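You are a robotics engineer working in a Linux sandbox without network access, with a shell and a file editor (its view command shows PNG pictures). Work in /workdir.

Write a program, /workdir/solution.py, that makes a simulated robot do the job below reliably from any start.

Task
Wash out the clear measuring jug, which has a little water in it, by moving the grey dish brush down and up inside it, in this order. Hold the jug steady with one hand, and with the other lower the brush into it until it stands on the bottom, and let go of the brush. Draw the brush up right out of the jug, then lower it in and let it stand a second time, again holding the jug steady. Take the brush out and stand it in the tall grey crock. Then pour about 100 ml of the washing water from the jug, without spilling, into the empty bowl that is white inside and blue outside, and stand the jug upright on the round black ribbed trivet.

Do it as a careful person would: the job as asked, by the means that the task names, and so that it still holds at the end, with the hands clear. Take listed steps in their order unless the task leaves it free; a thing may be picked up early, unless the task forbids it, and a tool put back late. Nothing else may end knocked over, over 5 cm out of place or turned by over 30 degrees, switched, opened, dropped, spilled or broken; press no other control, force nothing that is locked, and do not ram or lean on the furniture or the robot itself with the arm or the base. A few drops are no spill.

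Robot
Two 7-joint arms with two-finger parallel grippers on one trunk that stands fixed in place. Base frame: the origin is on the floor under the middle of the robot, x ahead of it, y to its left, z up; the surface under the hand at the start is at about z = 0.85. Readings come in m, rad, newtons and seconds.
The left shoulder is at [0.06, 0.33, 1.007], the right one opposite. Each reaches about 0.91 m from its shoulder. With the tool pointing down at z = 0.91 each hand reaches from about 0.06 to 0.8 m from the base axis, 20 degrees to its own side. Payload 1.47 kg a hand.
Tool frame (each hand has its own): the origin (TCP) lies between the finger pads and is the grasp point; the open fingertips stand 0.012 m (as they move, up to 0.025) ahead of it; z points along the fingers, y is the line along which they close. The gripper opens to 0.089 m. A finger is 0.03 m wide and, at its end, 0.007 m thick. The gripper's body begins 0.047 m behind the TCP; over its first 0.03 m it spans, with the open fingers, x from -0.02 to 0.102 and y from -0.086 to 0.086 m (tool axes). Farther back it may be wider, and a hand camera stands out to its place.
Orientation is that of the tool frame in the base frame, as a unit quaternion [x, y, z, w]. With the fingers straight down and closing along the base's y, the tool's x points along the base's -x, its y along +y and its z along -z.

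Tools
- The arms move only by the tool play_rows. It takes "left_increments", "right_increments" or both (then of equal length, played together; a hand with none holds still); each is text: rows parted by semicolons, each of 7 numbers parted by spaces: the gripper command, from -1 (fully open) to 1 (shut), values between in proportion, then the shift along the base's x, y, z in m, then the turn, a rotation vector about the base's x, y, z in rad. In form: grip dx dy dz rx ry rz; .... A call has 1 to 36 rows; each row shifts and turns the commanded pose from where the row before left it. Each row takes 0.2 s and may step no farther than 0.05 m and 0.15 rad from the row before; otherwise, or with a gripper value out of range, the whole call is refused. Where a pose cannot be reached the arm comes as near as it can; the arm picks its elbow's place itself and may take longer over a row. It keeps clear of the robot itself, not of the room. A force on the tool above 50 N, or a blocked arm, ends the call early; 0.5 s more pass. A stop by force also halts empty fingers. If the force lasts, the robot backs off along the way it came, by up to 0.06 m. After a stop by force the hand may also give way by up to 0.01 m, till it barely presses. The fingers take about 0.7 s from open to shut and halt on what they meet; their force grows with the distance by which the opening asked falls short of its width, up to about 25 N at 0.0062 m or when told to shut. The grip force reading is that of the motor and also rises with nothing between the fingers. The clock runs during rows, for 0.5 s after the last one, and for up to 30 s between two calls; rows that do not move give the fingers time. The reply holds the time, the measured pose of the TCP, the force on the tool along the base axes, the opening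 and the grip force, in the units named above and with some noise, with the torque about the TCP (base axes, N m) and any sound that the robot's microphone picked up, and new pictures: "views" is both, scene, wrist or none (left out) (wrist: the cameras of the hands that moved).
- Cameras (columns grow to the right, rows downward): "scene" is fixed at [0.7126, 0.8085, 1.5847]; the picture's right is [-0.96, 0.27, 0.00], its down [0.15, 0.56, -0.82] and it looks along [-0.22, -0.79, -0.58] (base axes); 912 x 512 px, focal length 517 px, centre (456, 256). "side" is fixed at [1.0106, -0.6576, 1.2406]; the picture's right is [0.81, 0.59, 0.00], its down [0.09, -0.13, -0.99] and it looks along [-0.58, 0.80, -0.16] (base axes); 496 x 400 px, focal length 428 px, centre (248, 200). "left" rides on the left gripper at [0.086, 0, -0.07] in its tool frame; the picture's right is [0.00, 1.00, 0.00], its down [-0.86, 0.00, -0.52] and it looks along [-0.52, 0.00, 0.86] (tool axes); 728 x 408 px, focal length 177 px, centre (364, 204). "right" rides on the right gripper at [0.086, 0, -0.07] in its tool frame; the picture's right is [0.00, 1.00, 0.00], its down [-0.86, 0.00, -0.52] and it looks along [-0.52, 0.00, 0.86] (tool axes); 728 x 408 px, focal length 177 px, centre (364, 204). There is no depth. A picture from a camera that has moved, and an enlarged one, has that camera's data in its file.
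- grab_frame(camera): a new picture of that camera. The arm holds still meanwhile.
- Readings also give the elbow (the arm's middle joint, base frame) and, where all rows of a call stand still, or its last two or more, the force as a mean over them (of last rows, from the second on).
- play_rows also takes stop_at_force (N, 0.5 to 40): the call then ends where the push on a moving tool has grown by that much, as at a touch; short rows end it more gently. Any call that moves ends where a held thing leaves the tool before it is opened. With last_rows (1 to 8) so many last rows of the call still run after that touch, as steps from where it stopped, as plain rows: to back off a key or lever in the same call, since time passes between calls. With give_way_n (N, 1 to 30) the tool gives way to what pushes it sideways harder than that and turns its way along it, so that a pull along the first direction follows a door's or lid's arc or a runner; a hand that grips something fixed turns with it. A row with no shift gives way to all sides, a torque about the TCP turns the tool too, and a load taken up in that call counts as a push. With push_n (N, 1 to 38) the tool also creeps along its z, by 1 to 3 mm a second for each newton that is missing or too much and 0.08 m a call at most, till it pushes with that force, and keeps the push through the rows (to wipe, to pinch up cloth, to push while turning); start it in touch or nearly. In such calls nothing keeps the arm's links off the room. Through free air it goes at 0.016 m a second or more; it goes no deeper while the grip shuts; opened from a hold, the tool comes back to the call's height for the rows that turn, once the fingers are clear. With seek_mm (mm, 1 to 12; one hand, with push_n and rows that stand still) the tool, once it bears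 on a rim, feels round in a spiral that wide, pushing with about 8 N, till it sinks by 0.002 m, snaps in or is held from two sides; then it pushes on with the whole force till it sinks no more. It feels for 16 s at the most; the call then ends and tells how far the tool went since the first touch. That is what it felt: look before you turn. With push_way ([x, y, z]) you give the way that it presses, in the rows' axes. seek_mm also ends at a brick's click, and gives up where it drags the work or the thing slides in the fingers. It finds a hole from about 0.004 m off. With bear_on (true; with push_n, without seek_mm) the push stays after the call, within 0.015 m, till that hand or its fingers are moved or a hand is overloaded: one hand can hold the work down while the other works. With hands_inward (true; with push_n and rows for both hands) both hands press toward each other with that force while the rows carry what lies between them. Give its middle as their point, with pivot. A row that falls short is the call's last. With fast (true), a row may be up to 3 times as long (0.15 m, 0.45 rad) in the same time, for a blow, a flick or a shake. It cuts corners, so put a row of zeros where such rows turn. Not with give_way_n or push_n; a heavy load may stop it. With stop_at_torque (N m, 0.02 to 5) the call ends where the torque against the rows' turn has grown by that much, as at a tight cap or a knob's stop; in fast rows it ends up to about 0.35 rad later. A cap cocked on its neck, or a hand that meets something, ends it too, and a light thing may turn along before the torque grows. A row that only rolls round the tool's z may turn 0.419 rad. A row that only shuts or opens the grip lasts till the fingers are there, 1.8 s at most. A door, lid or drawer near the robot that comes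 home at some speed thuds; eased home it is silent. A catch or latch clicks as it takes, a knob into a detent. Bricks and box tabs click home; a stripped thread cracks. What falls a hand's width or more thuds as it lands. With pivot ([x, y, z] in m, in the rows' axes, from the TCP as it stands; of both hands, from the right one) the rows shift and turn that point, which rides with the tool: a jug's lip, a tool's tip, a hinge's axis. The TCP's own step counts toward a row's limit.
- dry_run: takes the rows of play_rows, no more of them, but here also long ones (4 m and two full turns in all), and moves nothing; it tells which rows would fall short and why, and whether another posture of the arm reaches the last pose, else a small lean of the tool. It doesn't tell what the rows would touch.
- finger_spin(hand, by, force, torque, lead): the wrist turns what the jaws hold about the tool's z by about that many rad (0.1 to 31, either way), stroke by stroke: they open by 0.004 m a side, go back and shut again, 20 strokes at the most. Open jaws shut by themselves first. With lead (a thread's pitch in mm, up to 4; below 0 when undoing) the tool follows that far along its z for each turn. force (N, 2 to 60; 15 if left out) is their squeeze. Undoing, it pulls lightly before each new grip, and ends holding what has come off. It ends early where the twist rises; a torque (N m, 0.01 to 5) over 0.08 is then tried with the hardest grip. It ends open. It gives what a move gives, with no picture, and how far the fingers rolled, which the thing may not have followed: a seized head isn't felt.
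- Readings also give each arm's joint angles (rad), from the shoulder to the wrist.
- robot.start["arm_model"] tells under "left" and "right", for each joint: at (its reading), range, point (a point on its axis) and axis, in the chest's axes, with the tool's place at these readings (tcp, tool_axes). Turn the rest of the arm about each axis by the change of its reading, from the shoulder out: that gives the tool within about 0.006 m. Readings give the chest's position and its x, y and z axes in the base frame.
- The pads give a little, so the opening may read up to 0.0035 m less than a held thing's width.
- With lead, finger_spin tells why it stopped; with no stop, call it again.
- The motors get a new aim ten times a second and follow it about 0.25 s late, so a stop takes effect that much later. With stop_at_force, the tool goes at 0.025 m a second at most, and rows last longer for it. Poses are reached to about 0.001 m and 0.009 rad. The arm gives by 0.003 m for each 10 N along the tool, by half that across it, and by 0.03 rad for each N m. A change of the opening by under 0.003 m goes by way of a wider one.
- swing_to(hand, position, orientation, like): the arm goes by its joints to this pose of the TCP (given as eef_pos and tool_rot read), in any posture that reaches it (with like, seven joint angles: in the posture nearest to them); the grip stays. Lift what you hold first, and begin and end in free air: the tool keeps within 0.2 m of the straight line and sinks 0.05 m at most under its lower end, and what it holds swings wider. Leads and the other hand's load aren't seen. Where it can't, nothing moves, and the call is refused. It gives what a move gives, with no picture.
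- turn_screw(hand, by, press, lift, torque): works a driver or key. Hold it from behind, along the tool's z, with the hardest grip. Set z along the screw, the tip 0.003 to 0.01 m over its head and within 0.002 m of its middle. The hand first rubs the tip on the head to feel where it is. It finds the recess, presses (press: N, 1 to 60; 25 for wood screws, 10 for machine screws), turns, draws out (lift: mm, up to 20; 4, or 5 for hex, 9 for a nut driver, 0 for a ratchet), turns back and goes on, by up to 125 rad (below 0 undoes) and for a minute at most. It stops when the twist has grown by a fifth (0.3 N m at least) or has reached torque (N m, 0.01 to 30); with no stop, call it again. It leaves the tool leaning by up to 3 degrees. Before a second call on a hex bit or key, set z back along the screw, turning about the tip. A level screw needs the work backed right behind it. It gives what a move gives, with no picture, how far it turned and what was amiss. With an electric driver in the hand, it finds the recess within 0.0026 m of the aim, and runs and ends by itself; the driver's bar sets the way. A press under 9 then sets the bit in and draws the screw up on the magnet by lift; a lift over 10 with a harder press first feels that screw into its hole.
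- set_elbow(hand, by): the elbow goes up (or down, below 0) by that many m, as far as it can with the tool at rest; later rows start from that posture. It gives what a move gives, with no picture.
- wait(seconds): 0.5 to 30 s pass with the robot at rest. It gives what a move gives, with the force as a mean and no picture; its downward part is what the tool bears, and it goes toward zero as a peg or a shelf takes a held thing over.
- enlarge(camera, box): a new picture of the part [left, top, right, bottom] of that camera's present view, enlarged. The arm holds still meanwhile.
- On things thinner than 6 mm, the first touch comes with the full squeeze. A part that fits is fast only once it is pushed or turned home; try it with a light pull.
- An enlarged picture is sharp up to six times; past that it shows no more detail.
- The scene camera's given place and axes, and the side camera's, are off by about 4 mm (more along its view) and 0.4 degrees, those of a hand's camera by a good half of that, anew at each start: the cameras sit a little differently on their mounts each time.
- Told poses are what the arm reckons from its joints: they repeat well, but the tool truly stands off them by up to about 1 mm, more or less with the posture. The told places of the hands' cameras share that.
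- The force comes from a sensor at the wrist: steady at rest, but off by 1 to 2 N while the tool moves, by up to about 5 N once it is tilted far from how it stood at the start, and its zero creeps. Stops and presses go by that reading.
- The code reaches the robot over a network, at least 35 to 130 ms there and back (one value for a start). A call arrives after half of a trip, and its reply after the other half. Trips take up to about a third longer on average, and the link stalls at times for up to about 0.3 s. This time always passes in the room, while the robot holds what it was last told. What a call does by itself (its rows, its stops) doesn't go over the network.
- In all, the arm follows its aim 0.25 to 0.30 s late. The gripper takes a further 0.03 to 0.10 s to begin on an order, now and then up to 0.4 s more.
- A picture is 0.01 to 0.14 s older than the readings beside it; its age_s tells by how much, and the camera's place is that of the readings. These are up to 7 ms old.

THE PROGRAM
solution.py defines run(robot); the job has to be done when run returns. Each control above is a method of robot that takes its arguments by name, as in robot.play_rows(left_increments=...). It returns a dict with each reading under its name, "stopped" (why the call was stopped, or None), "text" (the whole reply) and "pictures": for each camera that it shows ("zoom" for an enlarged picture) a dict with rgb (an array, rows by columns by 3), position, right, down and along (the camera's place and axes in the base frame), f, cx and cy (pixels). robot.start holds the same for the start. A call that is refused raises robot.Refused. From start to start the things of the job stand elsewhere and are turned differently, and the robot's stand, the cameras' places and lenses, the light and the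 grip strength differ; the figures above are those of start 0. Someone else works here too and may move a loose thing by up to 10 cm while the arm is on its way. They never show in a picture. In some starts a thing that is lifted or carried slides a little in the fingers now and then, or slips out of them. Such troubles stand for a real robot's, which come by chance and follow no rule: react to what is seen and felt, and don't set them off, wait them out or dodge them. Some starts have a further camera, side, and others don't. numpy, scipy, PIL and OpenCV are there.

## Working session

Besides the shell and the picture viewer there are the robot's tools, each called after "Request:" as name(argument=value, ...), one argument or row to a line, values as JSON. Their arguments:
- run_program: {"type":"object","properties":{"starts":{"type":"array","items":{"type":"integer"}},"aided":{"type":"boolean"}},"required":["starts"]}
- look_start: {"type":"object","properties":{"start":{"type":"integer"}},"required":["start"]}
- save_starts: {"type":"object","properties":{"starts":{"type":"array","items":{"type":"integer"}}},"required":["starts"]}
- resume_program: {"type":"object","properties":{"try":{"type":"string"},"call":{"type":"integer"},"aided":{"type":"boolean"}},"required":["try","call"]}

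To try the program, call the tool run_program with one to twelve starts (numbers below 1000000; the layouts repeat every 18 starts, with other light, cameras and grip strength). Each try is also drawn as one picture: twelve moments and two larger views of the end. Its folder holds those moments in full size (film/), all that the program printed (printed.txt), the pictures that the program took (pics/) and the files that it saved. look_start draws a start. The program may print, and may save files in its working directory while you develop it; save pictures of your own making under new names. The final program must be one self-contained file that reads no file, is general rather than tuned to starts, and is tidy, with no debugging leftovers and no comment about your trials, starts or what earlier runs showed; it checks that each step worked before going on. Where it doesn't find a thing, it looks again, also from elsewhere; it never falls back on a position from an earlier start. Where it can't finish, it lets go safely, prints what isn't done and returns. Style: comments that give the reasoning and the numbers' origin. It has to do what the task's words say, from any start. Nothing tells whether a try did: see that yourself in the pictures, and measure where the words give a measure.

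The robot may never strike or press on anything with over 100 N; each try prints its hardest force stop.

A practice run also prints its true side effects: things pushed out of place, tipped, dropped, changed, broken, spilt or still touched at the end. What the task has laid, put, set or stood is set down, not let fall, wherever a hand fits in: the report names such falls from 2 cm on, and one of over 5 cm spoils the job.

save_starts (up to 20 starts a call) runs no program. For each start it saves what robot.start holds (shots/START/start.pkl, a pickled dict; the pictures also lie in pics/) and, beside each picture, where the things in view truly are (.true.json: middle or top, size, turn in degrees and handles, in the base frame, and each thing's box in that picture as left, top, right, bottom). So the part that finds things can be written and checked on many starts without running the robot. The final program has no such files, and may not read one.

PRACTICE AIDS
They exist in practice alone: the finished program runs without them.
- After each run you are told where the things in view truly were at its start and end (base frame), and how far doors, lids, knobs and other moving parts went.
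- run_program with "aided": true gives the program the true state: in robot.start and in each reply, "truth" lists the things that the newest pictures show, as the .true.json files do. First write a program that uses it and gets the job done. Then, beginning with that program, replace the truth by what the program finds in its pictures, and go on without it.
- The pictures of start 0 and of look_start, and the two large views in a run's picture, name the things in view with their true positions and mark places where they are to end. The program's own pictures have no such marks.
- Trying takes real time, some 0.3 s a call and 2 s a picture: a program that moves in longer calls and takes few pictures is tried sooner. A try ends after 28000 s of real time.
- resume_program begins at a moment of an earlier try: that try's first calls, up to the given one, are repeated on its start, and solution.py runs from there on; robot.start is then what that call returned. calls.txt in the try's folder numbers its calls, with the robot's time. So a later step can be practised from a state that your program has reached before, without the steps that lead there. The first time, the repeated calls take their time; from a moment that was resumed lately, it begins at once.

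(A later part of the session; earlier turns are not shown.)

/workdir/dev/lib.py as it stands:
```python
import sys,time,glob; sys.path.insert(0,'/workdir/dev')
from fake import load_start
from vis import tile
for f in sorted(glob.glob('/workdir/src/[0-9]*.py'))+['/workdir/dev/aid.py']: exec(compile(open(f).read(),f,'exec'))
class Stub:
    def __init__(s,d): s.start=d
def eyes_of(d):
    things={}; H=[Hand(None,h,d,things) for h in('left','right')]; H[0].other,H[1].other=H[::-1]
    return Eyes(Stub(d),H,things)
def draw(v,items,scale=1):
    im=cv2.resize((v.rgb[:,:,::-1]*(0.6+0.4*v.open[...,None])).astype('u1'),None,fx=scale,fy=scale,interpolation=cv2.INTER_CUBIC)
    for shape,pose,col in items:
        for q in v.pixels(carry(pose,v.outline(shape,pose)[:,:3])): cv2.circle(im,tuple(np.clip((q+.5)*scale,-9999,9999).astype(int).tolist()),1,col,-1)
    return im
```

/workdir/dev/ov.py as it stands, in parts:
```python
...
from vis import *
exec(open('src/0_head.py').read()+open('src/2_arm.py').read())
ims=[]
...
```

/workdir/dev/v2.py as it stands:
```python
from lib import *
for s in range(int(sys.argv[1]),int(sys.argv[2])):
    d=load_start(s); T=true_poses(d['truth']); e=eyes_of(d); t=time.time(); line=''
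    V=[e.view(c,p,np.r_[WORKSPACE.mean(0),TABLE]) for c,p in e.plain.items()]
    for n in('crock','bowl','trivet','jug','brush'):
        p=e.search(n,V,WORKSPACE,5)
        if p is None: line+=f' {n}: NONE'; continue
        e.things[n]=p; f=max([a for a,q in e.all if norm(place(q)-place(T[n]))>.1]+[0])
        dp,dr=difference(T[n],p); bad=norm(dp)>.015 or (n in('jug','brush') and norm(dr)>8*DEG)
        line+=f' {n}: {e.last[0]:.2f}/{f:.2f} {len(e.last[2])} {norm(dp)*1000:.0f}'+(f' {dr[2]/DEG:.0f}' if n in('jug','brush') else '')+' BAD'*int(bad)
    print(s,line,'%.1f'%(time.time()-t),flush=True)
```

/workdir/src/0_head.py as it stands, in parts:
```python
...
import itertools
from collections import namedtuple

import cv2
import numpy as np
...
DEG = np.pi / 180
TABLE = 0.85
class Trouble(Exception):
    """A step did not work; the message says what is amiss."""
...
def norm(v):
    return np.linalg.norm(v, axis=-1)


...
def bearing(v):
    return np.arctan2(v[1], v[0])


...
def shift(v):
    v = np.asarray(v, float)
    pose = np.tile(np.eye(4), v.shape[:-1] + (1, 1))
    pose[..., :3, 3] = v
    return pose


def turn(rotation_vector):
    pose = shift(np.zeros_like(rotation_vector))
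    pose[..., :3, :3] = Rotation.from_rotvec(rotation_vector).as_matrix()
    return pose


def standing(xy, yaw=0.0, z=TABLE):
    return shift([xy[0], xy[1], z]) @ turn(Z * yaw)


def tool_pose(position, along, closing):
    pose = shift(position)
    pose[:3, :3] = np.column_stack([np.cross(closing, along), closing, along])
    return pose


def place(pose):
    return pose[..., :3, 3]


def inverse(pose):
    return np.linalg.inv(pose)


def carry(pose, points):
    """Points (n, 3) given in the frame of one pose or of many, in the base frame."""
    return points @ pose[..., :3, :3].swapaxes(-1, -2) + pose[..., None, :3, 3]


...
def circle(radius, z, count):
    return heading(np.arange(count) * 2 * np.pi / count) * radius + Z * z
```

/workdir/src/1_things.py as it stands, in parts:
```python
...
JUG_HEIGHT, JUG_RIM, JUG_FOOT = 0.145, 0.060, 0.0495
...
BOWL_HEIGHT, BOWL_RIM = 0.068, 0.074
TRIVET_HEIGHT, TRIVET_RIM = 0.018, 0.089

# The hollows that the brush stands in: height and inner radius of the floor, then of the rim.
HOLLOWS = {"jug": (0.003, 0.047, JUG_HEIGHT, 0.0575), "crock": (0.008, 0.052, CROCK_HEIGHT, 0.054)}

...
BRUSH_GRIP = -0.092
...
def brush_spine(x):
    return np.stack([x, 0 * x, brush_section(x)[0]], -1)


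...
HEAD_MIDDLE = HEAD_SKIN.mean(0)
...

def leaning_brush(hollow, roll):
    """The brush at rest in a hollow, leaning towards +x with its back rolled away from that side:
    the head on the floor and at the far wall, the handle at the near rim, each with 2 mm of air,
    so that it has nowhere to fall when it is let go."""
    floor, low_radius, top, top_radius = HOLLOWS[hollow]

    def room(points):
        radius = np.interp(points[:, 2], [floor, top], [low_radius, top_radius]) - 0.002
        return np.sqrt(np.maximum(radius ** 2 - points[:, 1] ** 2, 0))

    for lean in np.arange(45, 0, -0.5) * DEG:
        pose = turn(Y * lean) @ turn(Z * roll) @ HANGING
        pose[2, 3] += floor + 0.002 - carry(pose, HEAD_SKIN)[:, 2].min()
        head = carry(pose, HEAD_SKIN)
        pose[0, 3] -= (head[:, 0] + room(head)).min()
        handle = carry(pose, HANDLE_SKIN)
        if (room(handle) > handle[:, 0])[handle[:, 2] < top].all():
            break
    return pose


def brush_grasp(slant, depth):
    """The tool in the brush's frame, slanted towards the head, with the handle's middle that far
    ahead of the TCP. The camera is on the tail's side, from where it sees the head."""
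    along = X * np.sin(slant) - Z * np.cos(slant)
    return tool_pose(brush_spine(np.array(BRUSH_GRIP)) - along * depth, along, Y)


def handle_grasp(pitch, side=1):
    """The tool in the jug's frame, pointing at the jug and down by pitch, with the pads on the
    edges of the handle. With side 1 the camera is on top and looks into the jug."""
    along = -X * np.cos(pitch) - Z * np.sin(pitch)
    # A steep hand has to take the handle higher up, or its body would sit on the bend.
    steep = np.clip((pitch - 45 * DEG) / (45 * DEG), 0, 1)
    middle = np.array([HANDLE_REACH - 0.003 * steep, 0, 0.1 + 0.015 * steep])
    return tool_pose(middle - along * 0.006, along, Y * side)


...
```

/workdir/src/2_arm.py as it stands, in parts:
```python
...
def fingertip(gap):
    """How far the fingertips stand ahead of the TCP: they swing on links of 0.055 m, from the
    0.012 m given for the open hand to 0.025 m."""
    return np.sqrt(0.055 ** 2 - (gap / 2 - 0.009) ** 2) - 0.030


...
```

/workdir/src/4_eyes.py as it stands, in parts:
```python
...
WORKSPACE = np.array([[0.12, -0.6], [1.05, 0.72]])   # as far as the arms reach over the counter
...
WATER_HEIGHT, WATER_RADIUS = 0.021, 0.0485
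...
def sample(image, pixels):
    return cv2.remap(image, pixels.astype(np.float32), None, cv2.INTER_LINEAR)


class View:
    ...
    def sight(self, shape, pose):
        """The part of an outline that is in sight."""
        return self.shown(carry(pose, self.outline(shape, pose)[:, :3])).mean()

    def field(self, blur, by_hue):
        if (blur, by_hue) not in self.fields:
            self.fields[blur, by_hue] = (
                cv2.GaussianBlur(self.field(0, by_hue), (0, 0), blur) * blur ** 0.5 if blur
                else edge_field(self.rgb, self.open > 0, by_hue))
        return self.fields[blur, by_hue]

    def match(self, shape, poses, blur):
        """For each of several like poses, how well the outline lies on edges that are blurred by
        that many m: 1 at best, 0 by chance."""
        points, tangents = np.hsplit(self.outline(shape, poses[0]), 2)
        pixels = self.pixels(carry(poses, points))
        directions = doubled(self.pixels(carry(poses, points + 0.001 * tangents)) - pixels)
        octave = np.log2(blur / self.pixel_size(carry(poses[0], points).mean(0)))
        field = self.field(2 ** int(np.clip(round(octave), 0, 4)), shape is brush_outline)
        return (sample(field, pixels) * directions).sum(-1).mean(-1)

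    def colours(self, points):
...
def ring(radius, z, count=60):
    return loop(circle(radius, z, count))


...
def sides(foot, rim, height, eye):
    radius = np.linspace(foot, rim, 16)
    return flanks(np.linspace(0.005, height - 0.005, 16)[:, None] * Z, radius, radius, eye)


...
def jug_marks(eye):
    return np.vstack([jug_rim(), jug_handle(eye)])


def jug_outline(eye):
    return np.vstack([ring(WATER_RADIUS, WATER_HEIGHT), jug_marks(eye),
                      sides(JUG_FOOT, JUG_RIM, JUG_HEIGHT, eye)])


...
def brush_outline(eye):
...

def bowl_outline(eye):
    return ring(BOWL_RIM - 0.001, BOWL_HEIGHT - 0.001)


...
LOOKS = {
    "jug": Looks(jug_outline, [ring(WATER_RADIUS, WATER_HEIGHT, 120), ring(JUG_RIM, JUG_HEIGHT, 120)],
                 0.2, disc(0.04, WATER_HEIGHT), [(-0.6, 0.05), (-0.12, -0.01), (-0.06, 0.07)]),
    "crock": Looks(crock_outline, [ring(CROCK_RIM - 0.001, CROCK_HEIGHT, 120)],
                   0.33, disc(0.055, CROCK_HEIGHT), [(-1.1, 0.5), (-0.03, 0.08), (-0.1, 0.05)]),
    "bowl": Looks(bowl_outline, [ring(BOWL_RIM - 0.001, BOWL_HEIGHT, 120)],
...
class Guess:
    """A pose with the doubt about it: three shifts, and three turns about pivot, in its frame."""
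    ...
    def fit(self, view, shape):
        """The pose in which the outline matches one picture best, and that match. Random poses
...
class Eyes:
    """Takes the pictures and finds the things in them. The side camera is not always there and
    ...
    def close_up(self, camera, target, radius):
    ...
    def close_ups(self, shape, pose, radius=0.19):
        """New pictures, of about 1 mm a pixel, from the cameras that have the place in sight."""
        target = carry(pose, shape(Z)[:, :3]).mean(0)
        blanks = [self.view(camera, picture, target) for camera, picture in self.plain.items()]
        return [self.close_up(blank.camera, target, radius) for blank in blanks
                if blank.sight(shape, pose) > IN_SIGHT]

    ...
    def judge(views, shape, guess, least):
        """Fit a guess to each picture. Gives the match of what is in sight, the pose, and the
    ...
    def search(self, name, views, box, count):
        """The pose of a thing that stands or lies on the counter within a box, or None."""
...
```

```bash
cd /workdir
python3 - <<'E'
s=open('src/4_eyes.py').read()
s=s.replace('''def jug_outline(eye):
    return np.vstack([ring(WATER_RADIUS, WATER_HEIGHT), jug_marks(eye),
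                      sides(JUG_FOOT, JUG_RIM, JUG_HEIGHT, eye)])
''','''def jug_outline(eye, level=WATER_HEIGHT):
    return np.vstack([ring(WATER_RADIUS, level), jug_marks(eye),
                      sides(JUG_FOOT, JUG_RIM, JUG_HEIGHT, eye)])


def drained_jug_outline(eye):
    return jug_outline(eye, 0.006)
''').replace('''def bowl_outline''','''def tail_outline(eye):
    """What stands out of the crock."""
    outline = brush_outline(eye)
    return outline[outline[:, 0] < -0.04]


def bowl_outline''').replace('''        field = self.field(2 ** int(np.clip(round(octave), 0, 4)), shape is brush_outline)
''','''        field = self.field(2 ** int(np.clip(round(octave), 0, 4)),
                           shape in (brush_outline, tail_outline))
''')
s+='''
    def locate(self, name):
        """Find a thing on the counter: round its last place first, then everywhere."""
        pose = None
        if name in self.things:
            last = standing(place(self.things[name]), bearing(self.things[name][:3, 0]))
            # Someone may have moved it by 0.1 m.
            box = place(last)[:2] + np.array([[-0.125], [0.125]])
            pose = self.search(name, self.close_ups(LOOKS[name].shape, last), box, 2)
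        if pose is None:
            self.survey([name])
        else:
            self.things[name] = pose

    def survey(self, names):
        middle = np.r_[WORKSPACE.mean(0), TABLE]
        views = [self.close_up(camera, middle, np.inf) for camera in self.plain]
        for name in names:
            pose = self.search(name, views, WORKSPACE, 6)
            if pose is None:
                raise Trouble(f"the {name} is not to be seen")
            self.things[name] = pose

    def check(self, shape, guess, least):
        """The pose of a thing that is expected near a guess, or None if it is not seen there."""
        found = self.judge(self.close_ups(shape, guess.pose), shape, guess, least)
        self.last = found
        return found[1] if found[0] > least else None

    def standing_brush(self, hollow):
        """The pose of the brush in the jug or the crock, or None if it is not in there."""
        shape = brush_outline if hollow == "jug" else tail_outline
        views = self.close_ups(shape, self.things[hollow] @ leaning_brush(hollow, np.pi))
        least, doubt = LOOKS["brush"].least, [0.005, 0.007, 0.007, 0.25, 0.05, 0.05]

        def judged(pose):
            return self.judge(views, shape, Guess(pose, doubt, brush_spine(np.array(-0.04))), least)

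        found = judged(self.things["brush"])
        if found[0] < 1.3 * least:
            # It has rolled along the rim, or fell in: try every way in which it can lean.
            poses = [self.things[hollow] @ turn(Z * side) @ leaning_brush(hollow, roll)
                     for roll in np.arange(0, 360, 45) * DEG for side in np.arange(0, 360, 6) * DEG]
            votes = [sum(view.match(shape, pose[None], 0.004)[0] for view in views) for pose in poses]
            found = max(found, *(judged(poses[k]) for k in np.argsort(votes)[-4:]),
                        key=lambda item: item[0])
        self.last = found
        return found[1] if found[0] > least else None

    def water_in_bowl(self):
        """How many ml the bowl holds, or None if no camera shows it. The water's edge is the
        height on the bowl's wall at which the white turns darker and less red."""
        heights = np.arange(0.013, 0.036, 0.0002)
        wall = np.array([circle(np.interp(z, *BOWL_WALL), z, 90) for z in heights])
        steps = []
        for view in self.close_ups(bowl_outline, self.things["bowl"], 0.11):
            guess = Guess(self.things["bowl"], [0.007, 0.007, 0.003, 0, 0, 0])
            pose, score = guess.fit(view, bowl_outline)
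            if score < LOOKS["bowl"].least * view.sight(bowl_outline, pose):
                continue
            # The near side of the bowl hides part of its wall.
            rays = carry(inverse(pose), view.eye[None]) - wall
            at_rim = wall + rays * (BOWL_HEIGHT - wall[..., 2:]) / rays[..., 2:]
            pixels = view.pixels(carry(pose, wall))
            shown = (norm(at_rim[..., :2]) < BOWL_RIM - 0.008) & (sample(view.open, pixels) > 0.99)
            colour = np.log(cv2.GaussianBlur(view.rgb, (0, 0), 1) + np.float32(5))
            wetness = np.where(shown, sample(colour, pixels) @ [-1.2, 0.5, 0.5], np.nan)
            steps.append(np.clip(wetness[:-8] - wetness[8:], -0.06, 0.06))
        if not steps:
            return None
        steps = np.hstack(steps)
        strength = np.nansum(steps, 1) / (np.isfinite(steps).sum(1) + 10)
        self.last = strength.max()
        if strength.max() < 0.02:
            return None
        peak = (abs(np.arange(len(strength)) - strength.argmax()) < 8) * strength ** 4
        z = np.linspace(BOWL_WALL[0][0], np.average(heights[4:-4], weights=peak), 50)
        return 1e6 * np.pi * np.mean(np.interp(z, *BOWL_WALL) ** 2) * np.ptp(z)
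'''
open('src/4_eyes.py','w').write(s+'\n\n')
s=open('src/1_things.py').read()
s=s.replace('TRIVET_HEIGHT, TRIVET_RIM =','''# The inside of the bowl: heights, and the radii there.
BOWL_WALL = ((0.008, 0.0106, 0.0168, 0.023, 0.0284, 0.036), (0.028, 0.0332, 0.0414, 0.0485, 0.0532, 0.0583))
TRIVET_HEIGHT, TRIVET_RIM =''').replace('"jug": (0.003, 0.047','"jug": (0.0045, 0.047').replace('def leaning_brush','@lru_cache\ndef leaning_brush')
a=s.index('def brush_grasp'); b=s.index('def handle_grasp')
s=s[:a]+'''def brush_grasp(slant, roll=0.0):
    """The tool in the brush's frame, slanted towards the head. The camera is on the tail's side,
    from where it sees the head. Unrolled, the pads' lowest corner is 2 mm above the counter."""
    along, grip = X * np.sin(slant) - Z * np.cos(slant), brush_spine(np.array(BRUSH_GRIP))
    depth = fingertip(0.022) + 0.015 * np.tan(abs(slant)) + (0.002 - grip[2]) / np.cos(slant)
    return shift(grip) @ turn(X * roll) @ tool_pose(-along * depth, along, Y)


'''+s[b:]
open('src/1_things.py','w').write(s)
s=open('src/0_head.py').read()
s=s.replace('import namedtuple\n','import namedtuple\nfrom functools import lru_cache\n')
open('src/0_head.py','w').write(s)
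E
cat > /tmp/b.py <<'E'
import sys; sys.path.insert(0,'/workdir/dev')
from lib import *
for a in(0,10,20,30,40):
    G=brush_grasp(a*DEG); print(a,place(G),carry(inverse(G),brush_spine(np.array([BRUSH_GRIP]))))
for h in HOLLOWS:
  for r in(180,135,90,45,0):
    B=leaning_brush(h,r*DEG); print(h,r,carry(B,np.array([HEAD_MIDDLE,brush_spine(np.array(BRUSH_GRIP))])).ravel(),(B@brush_grasp(30*DEG))[:3,2])
E
python3 /tmp/b.py; cut -c1-250 runs/004_start9/printed.txt | head -24
```

```text
0 [-0.092  0.     0.027] [[0.    0.    0.019]]
10 [-0.096  0.     0.029] [[0.    0.    0.022]]
20 [-0.1    0.     0.031] [[0.    0.    0.024]]
30 [-0.105  0.     0.031] [[0.    0.    0.027]]
40 [-0.111  0.     0.031] [[0.   0.   0.03]]
jug 180 [-0.022 -0.     0.034  0.083 -0.     0.193] [ 0.499 -0.    -0.867]
jug 135 [-0.022  0.     0.035  0.079  0.     0.197] [ 0.299 -0.632 -0.714]
jug 90 [-0.02   0.     0.033  0.073  0.     0.2  ] [-0.217 -0.894 -0.391]
jug 45 [-0.019  0.     0.029  0.069  0.     0.198] [-0.768 -0.632 -0.105]
jug 0 [-0.023 -0.     0.031  0.072 -0.     0.196] [-0.998  0.     0.06 ]
crock 180 [-0.026  0.     0.038  0.071  0.     0.202] [ 0.544 -0.    -0.839]
crock 135 [-0.025  0.     0.039  0.067  0.     0.205] [ 0.336 -0.632 -0.698]
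crock 90 [-0.023  0.     0.037  0.062  0.     0.207] [-0.2   -0.894 -0.4  ]
crock 45 [-0.022  0.     0.033  0.06   0.     0.205] [-0.763 -0.632 -0.132]
crock 0 [-0.028 -0.     0.034  0.063 -0.     0.202] [-0.999  0.     0.034]
NO PLAN
[0.0, 0.2, -0.2]
gap 0.0245 [-0.1, 0.3, -0.2] 21.4 6.9 {'centre': [0.367, -0.14, 0.87], 'yaw': -79.0, 'tilt': 0, 'foot_top_z': [0.85, 0.889], 'handles': [[0.353, -0.076, 0.863]]}
lifted gap 0.0245 F [0.1, 0.4, -0.9] model [ 0.365 -0.138  1.069  0.351 -0.074  1.062] tilt 0 {'centre': [0.366, -0.139, 1.067], 'yaw': -78.0, 'tilt': 2, 'foot_top_z': [1.043, 1.09], 'handles': [[0.352, -0.075, 1.062]]} []
plan left (np.int64(0), array([ 0.658, -0.273, -0.741,  2.295,  0.698,  1.062, -1.807]), np.float64(1.0131176625626004)) cpu 0.3 got [ 0.635 -0.269 -0.723  2.295  0.702  1.066 -1.81 ] 9.1 12.2
gap 0.022 [0.3, -0.1, -0.6] 22.3 {'centre': [0.515, 0.103, 0.922], 'yaw': 101.0, 'tilt': 0, 'foot_top_z': [0.85, 0.995], 'handles': [[0.499, 0.182, 0.93]]}
plan right (np.int64(23), array([ 0.789,  0.239,  0.414,  1.298, -1.193,  1.484,  1.466]), np.float64(0.8446481733070332)) cpu 0.6 got [ 0.836  0.23   0.353  1.307 -1.178  1.466  1.463] 16.2 20.9
ROLL 180 az 345
above gap 0.0245 F [1.8, -0.3, -1.3] model [0.512 0.09  1.167 0.515 0.09  1.233] tilt 94 {'centre': [0.52, 0.087, 1.166], 'yaw': -14.0, 'tilt': 99, 'foot_top_z': [1.04, 1.293], 'handles': [[0.517, 0.089, 1.231]]} []
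down gap 0.0245 F [1.4, -0.4, 2.0] model [0.542 0.082 0.971 0.579 0.072 1.024] tilt 60 {'centre': [0.542, 0.081, 0.969], 'yaw': 165.0, 'tilt': 61, 'foot_top_z': [0.85, 1.088], 'handles': [[0.578, 0.072, 1.023]]} []
open gap 0.0889 F [0.7, -0.1, -0.2] model [0.542 0.082 0.969 0.579 0.072 1.022] tilt 60 {'centre': [0.543, 0.08, 0.968], 'yaw': 164.0, 'tilt': 59, 'foot_top_z': [0.851, 1.086], 'handles': [[0.581, 0.071, 1.021]]} []
rest {'centre': [0.543, 0.081, 0.968], 'yaw': 164.0, 'tilt': 59, 'foot_top_z': [0.851, 1.086], 'handles': [[0.581, 0.071, 1.021]]}
regrasp gap 0.0248 F [1.1, -0.3, -0.4] model [0.543 0.082 0.968 0.579 0.072 1.022] tilt 61 {'centre': [0.542, 0.081, 0.968], 'yaw': 165.0, 'tilt': 59, 'foot_top_z': [0.851, 1.086], 'handles': [[0.58, 0.072, 1.021]]} []
out gap 0.0248 F [1.9, 0.0, -1.5] model [0.512 0.09  1.168 0.515 0.089 1.233] tilt 93 {'centre': [0.511, 0.089, 1.167], 'yaw': 6.0, 'tilt': 91, 'foot_top_z': [1.042, 1.293], 'handles': [[0.516, 0.088, 1.232]]} []
plan right (np.int64(11), array([-0.641,  1.116,  2.029,  1.705, -0.972,  0.809, -0.058]), np.float64(0.9086903846958756)) cpu 0.5 got [-0.658  1.084  2.012  1.71  -0.932  0.784 -0.077] 38.4 43.9
ROLL 90 az 165
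above gap 0.0248 F [1.7, -0.8, -0.6] model [0.516 0.083 1.168 0.517 0.085 1.234] tilt 93 {'centre': [0.517, 0.082, 1.168], 'yaw': 82.0, 'tilt': 92, 'foot_top_z': [1.042, 1.293], 'handles': [[0.518, 0.087, 1.233]]} []
down gap 0.0248 F [3.0, -0.8, 0.3] model [0.49  0.091 0.967 0.46  0.101 1.024] tilt 93 {'centre': [0.49, 0.09, 0.967], 'yaw': -11.0, 'tilt': 91, 'foot_top_z': [0.845, 1.089], 'handles': [[0.461, 0.103, 1.024]]} []
open gap 0.0889 F [2.1, -1.0, 0.1] model [0.489 0.091 0.967 0.46  0.101 1.024] tilt 93 {'centre': [0.489, 0.087, 0.962], 'yaw': -2.0, 'tilt': 112, 'foot_top_z': [0.838, 1.087], 'handles': [[0.461, 0.093, 1.021]]} []
rest {'centre': [0.489, 0.087, 0.962], 'yaw': -2.0, 'tilt': 112, 'foot_top_z': [0.838, 1.087], 'handles': [[0.461, 0.093, 1.021]]}
regrasp gap 0.0203 F [2.3, -0.4, 3.0] model [0.488 0.091 0.968 0.459 0.101 1.025] tilt 93 {'centre': [0.487, 0.09, 0.962], 'yaw': -2.0, 'tilt': 117, 'foot_top_z': [0.84, 1.084], 'handles': [[0.458, 0.095, 1.021]]} []
out gap 0.0203 F [1.6, -0.8, -0.2] model [0.517 0.082 1.168 0.517 0.085 1.233] tilt 93 {'centre': [0.514, 0.081, 1.163], 'yaw': 45.0, 'tilt': 97, 'foot_top_z': [1.036, 1.291], 'handles': [[0.514, 0.079, 1.229]]} []
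plan right (np.int64(19), array([-0.685,  0.463,  1.949,  1.724, -1.456,  1.104,  1.278]), np.float64(0.7297611785190512)) cpu 0.7 got [-0.696  0.445  1.946  1.721 -1.435  1.087  1.272] 64.1 68.0
ROLL -90 az 285
```

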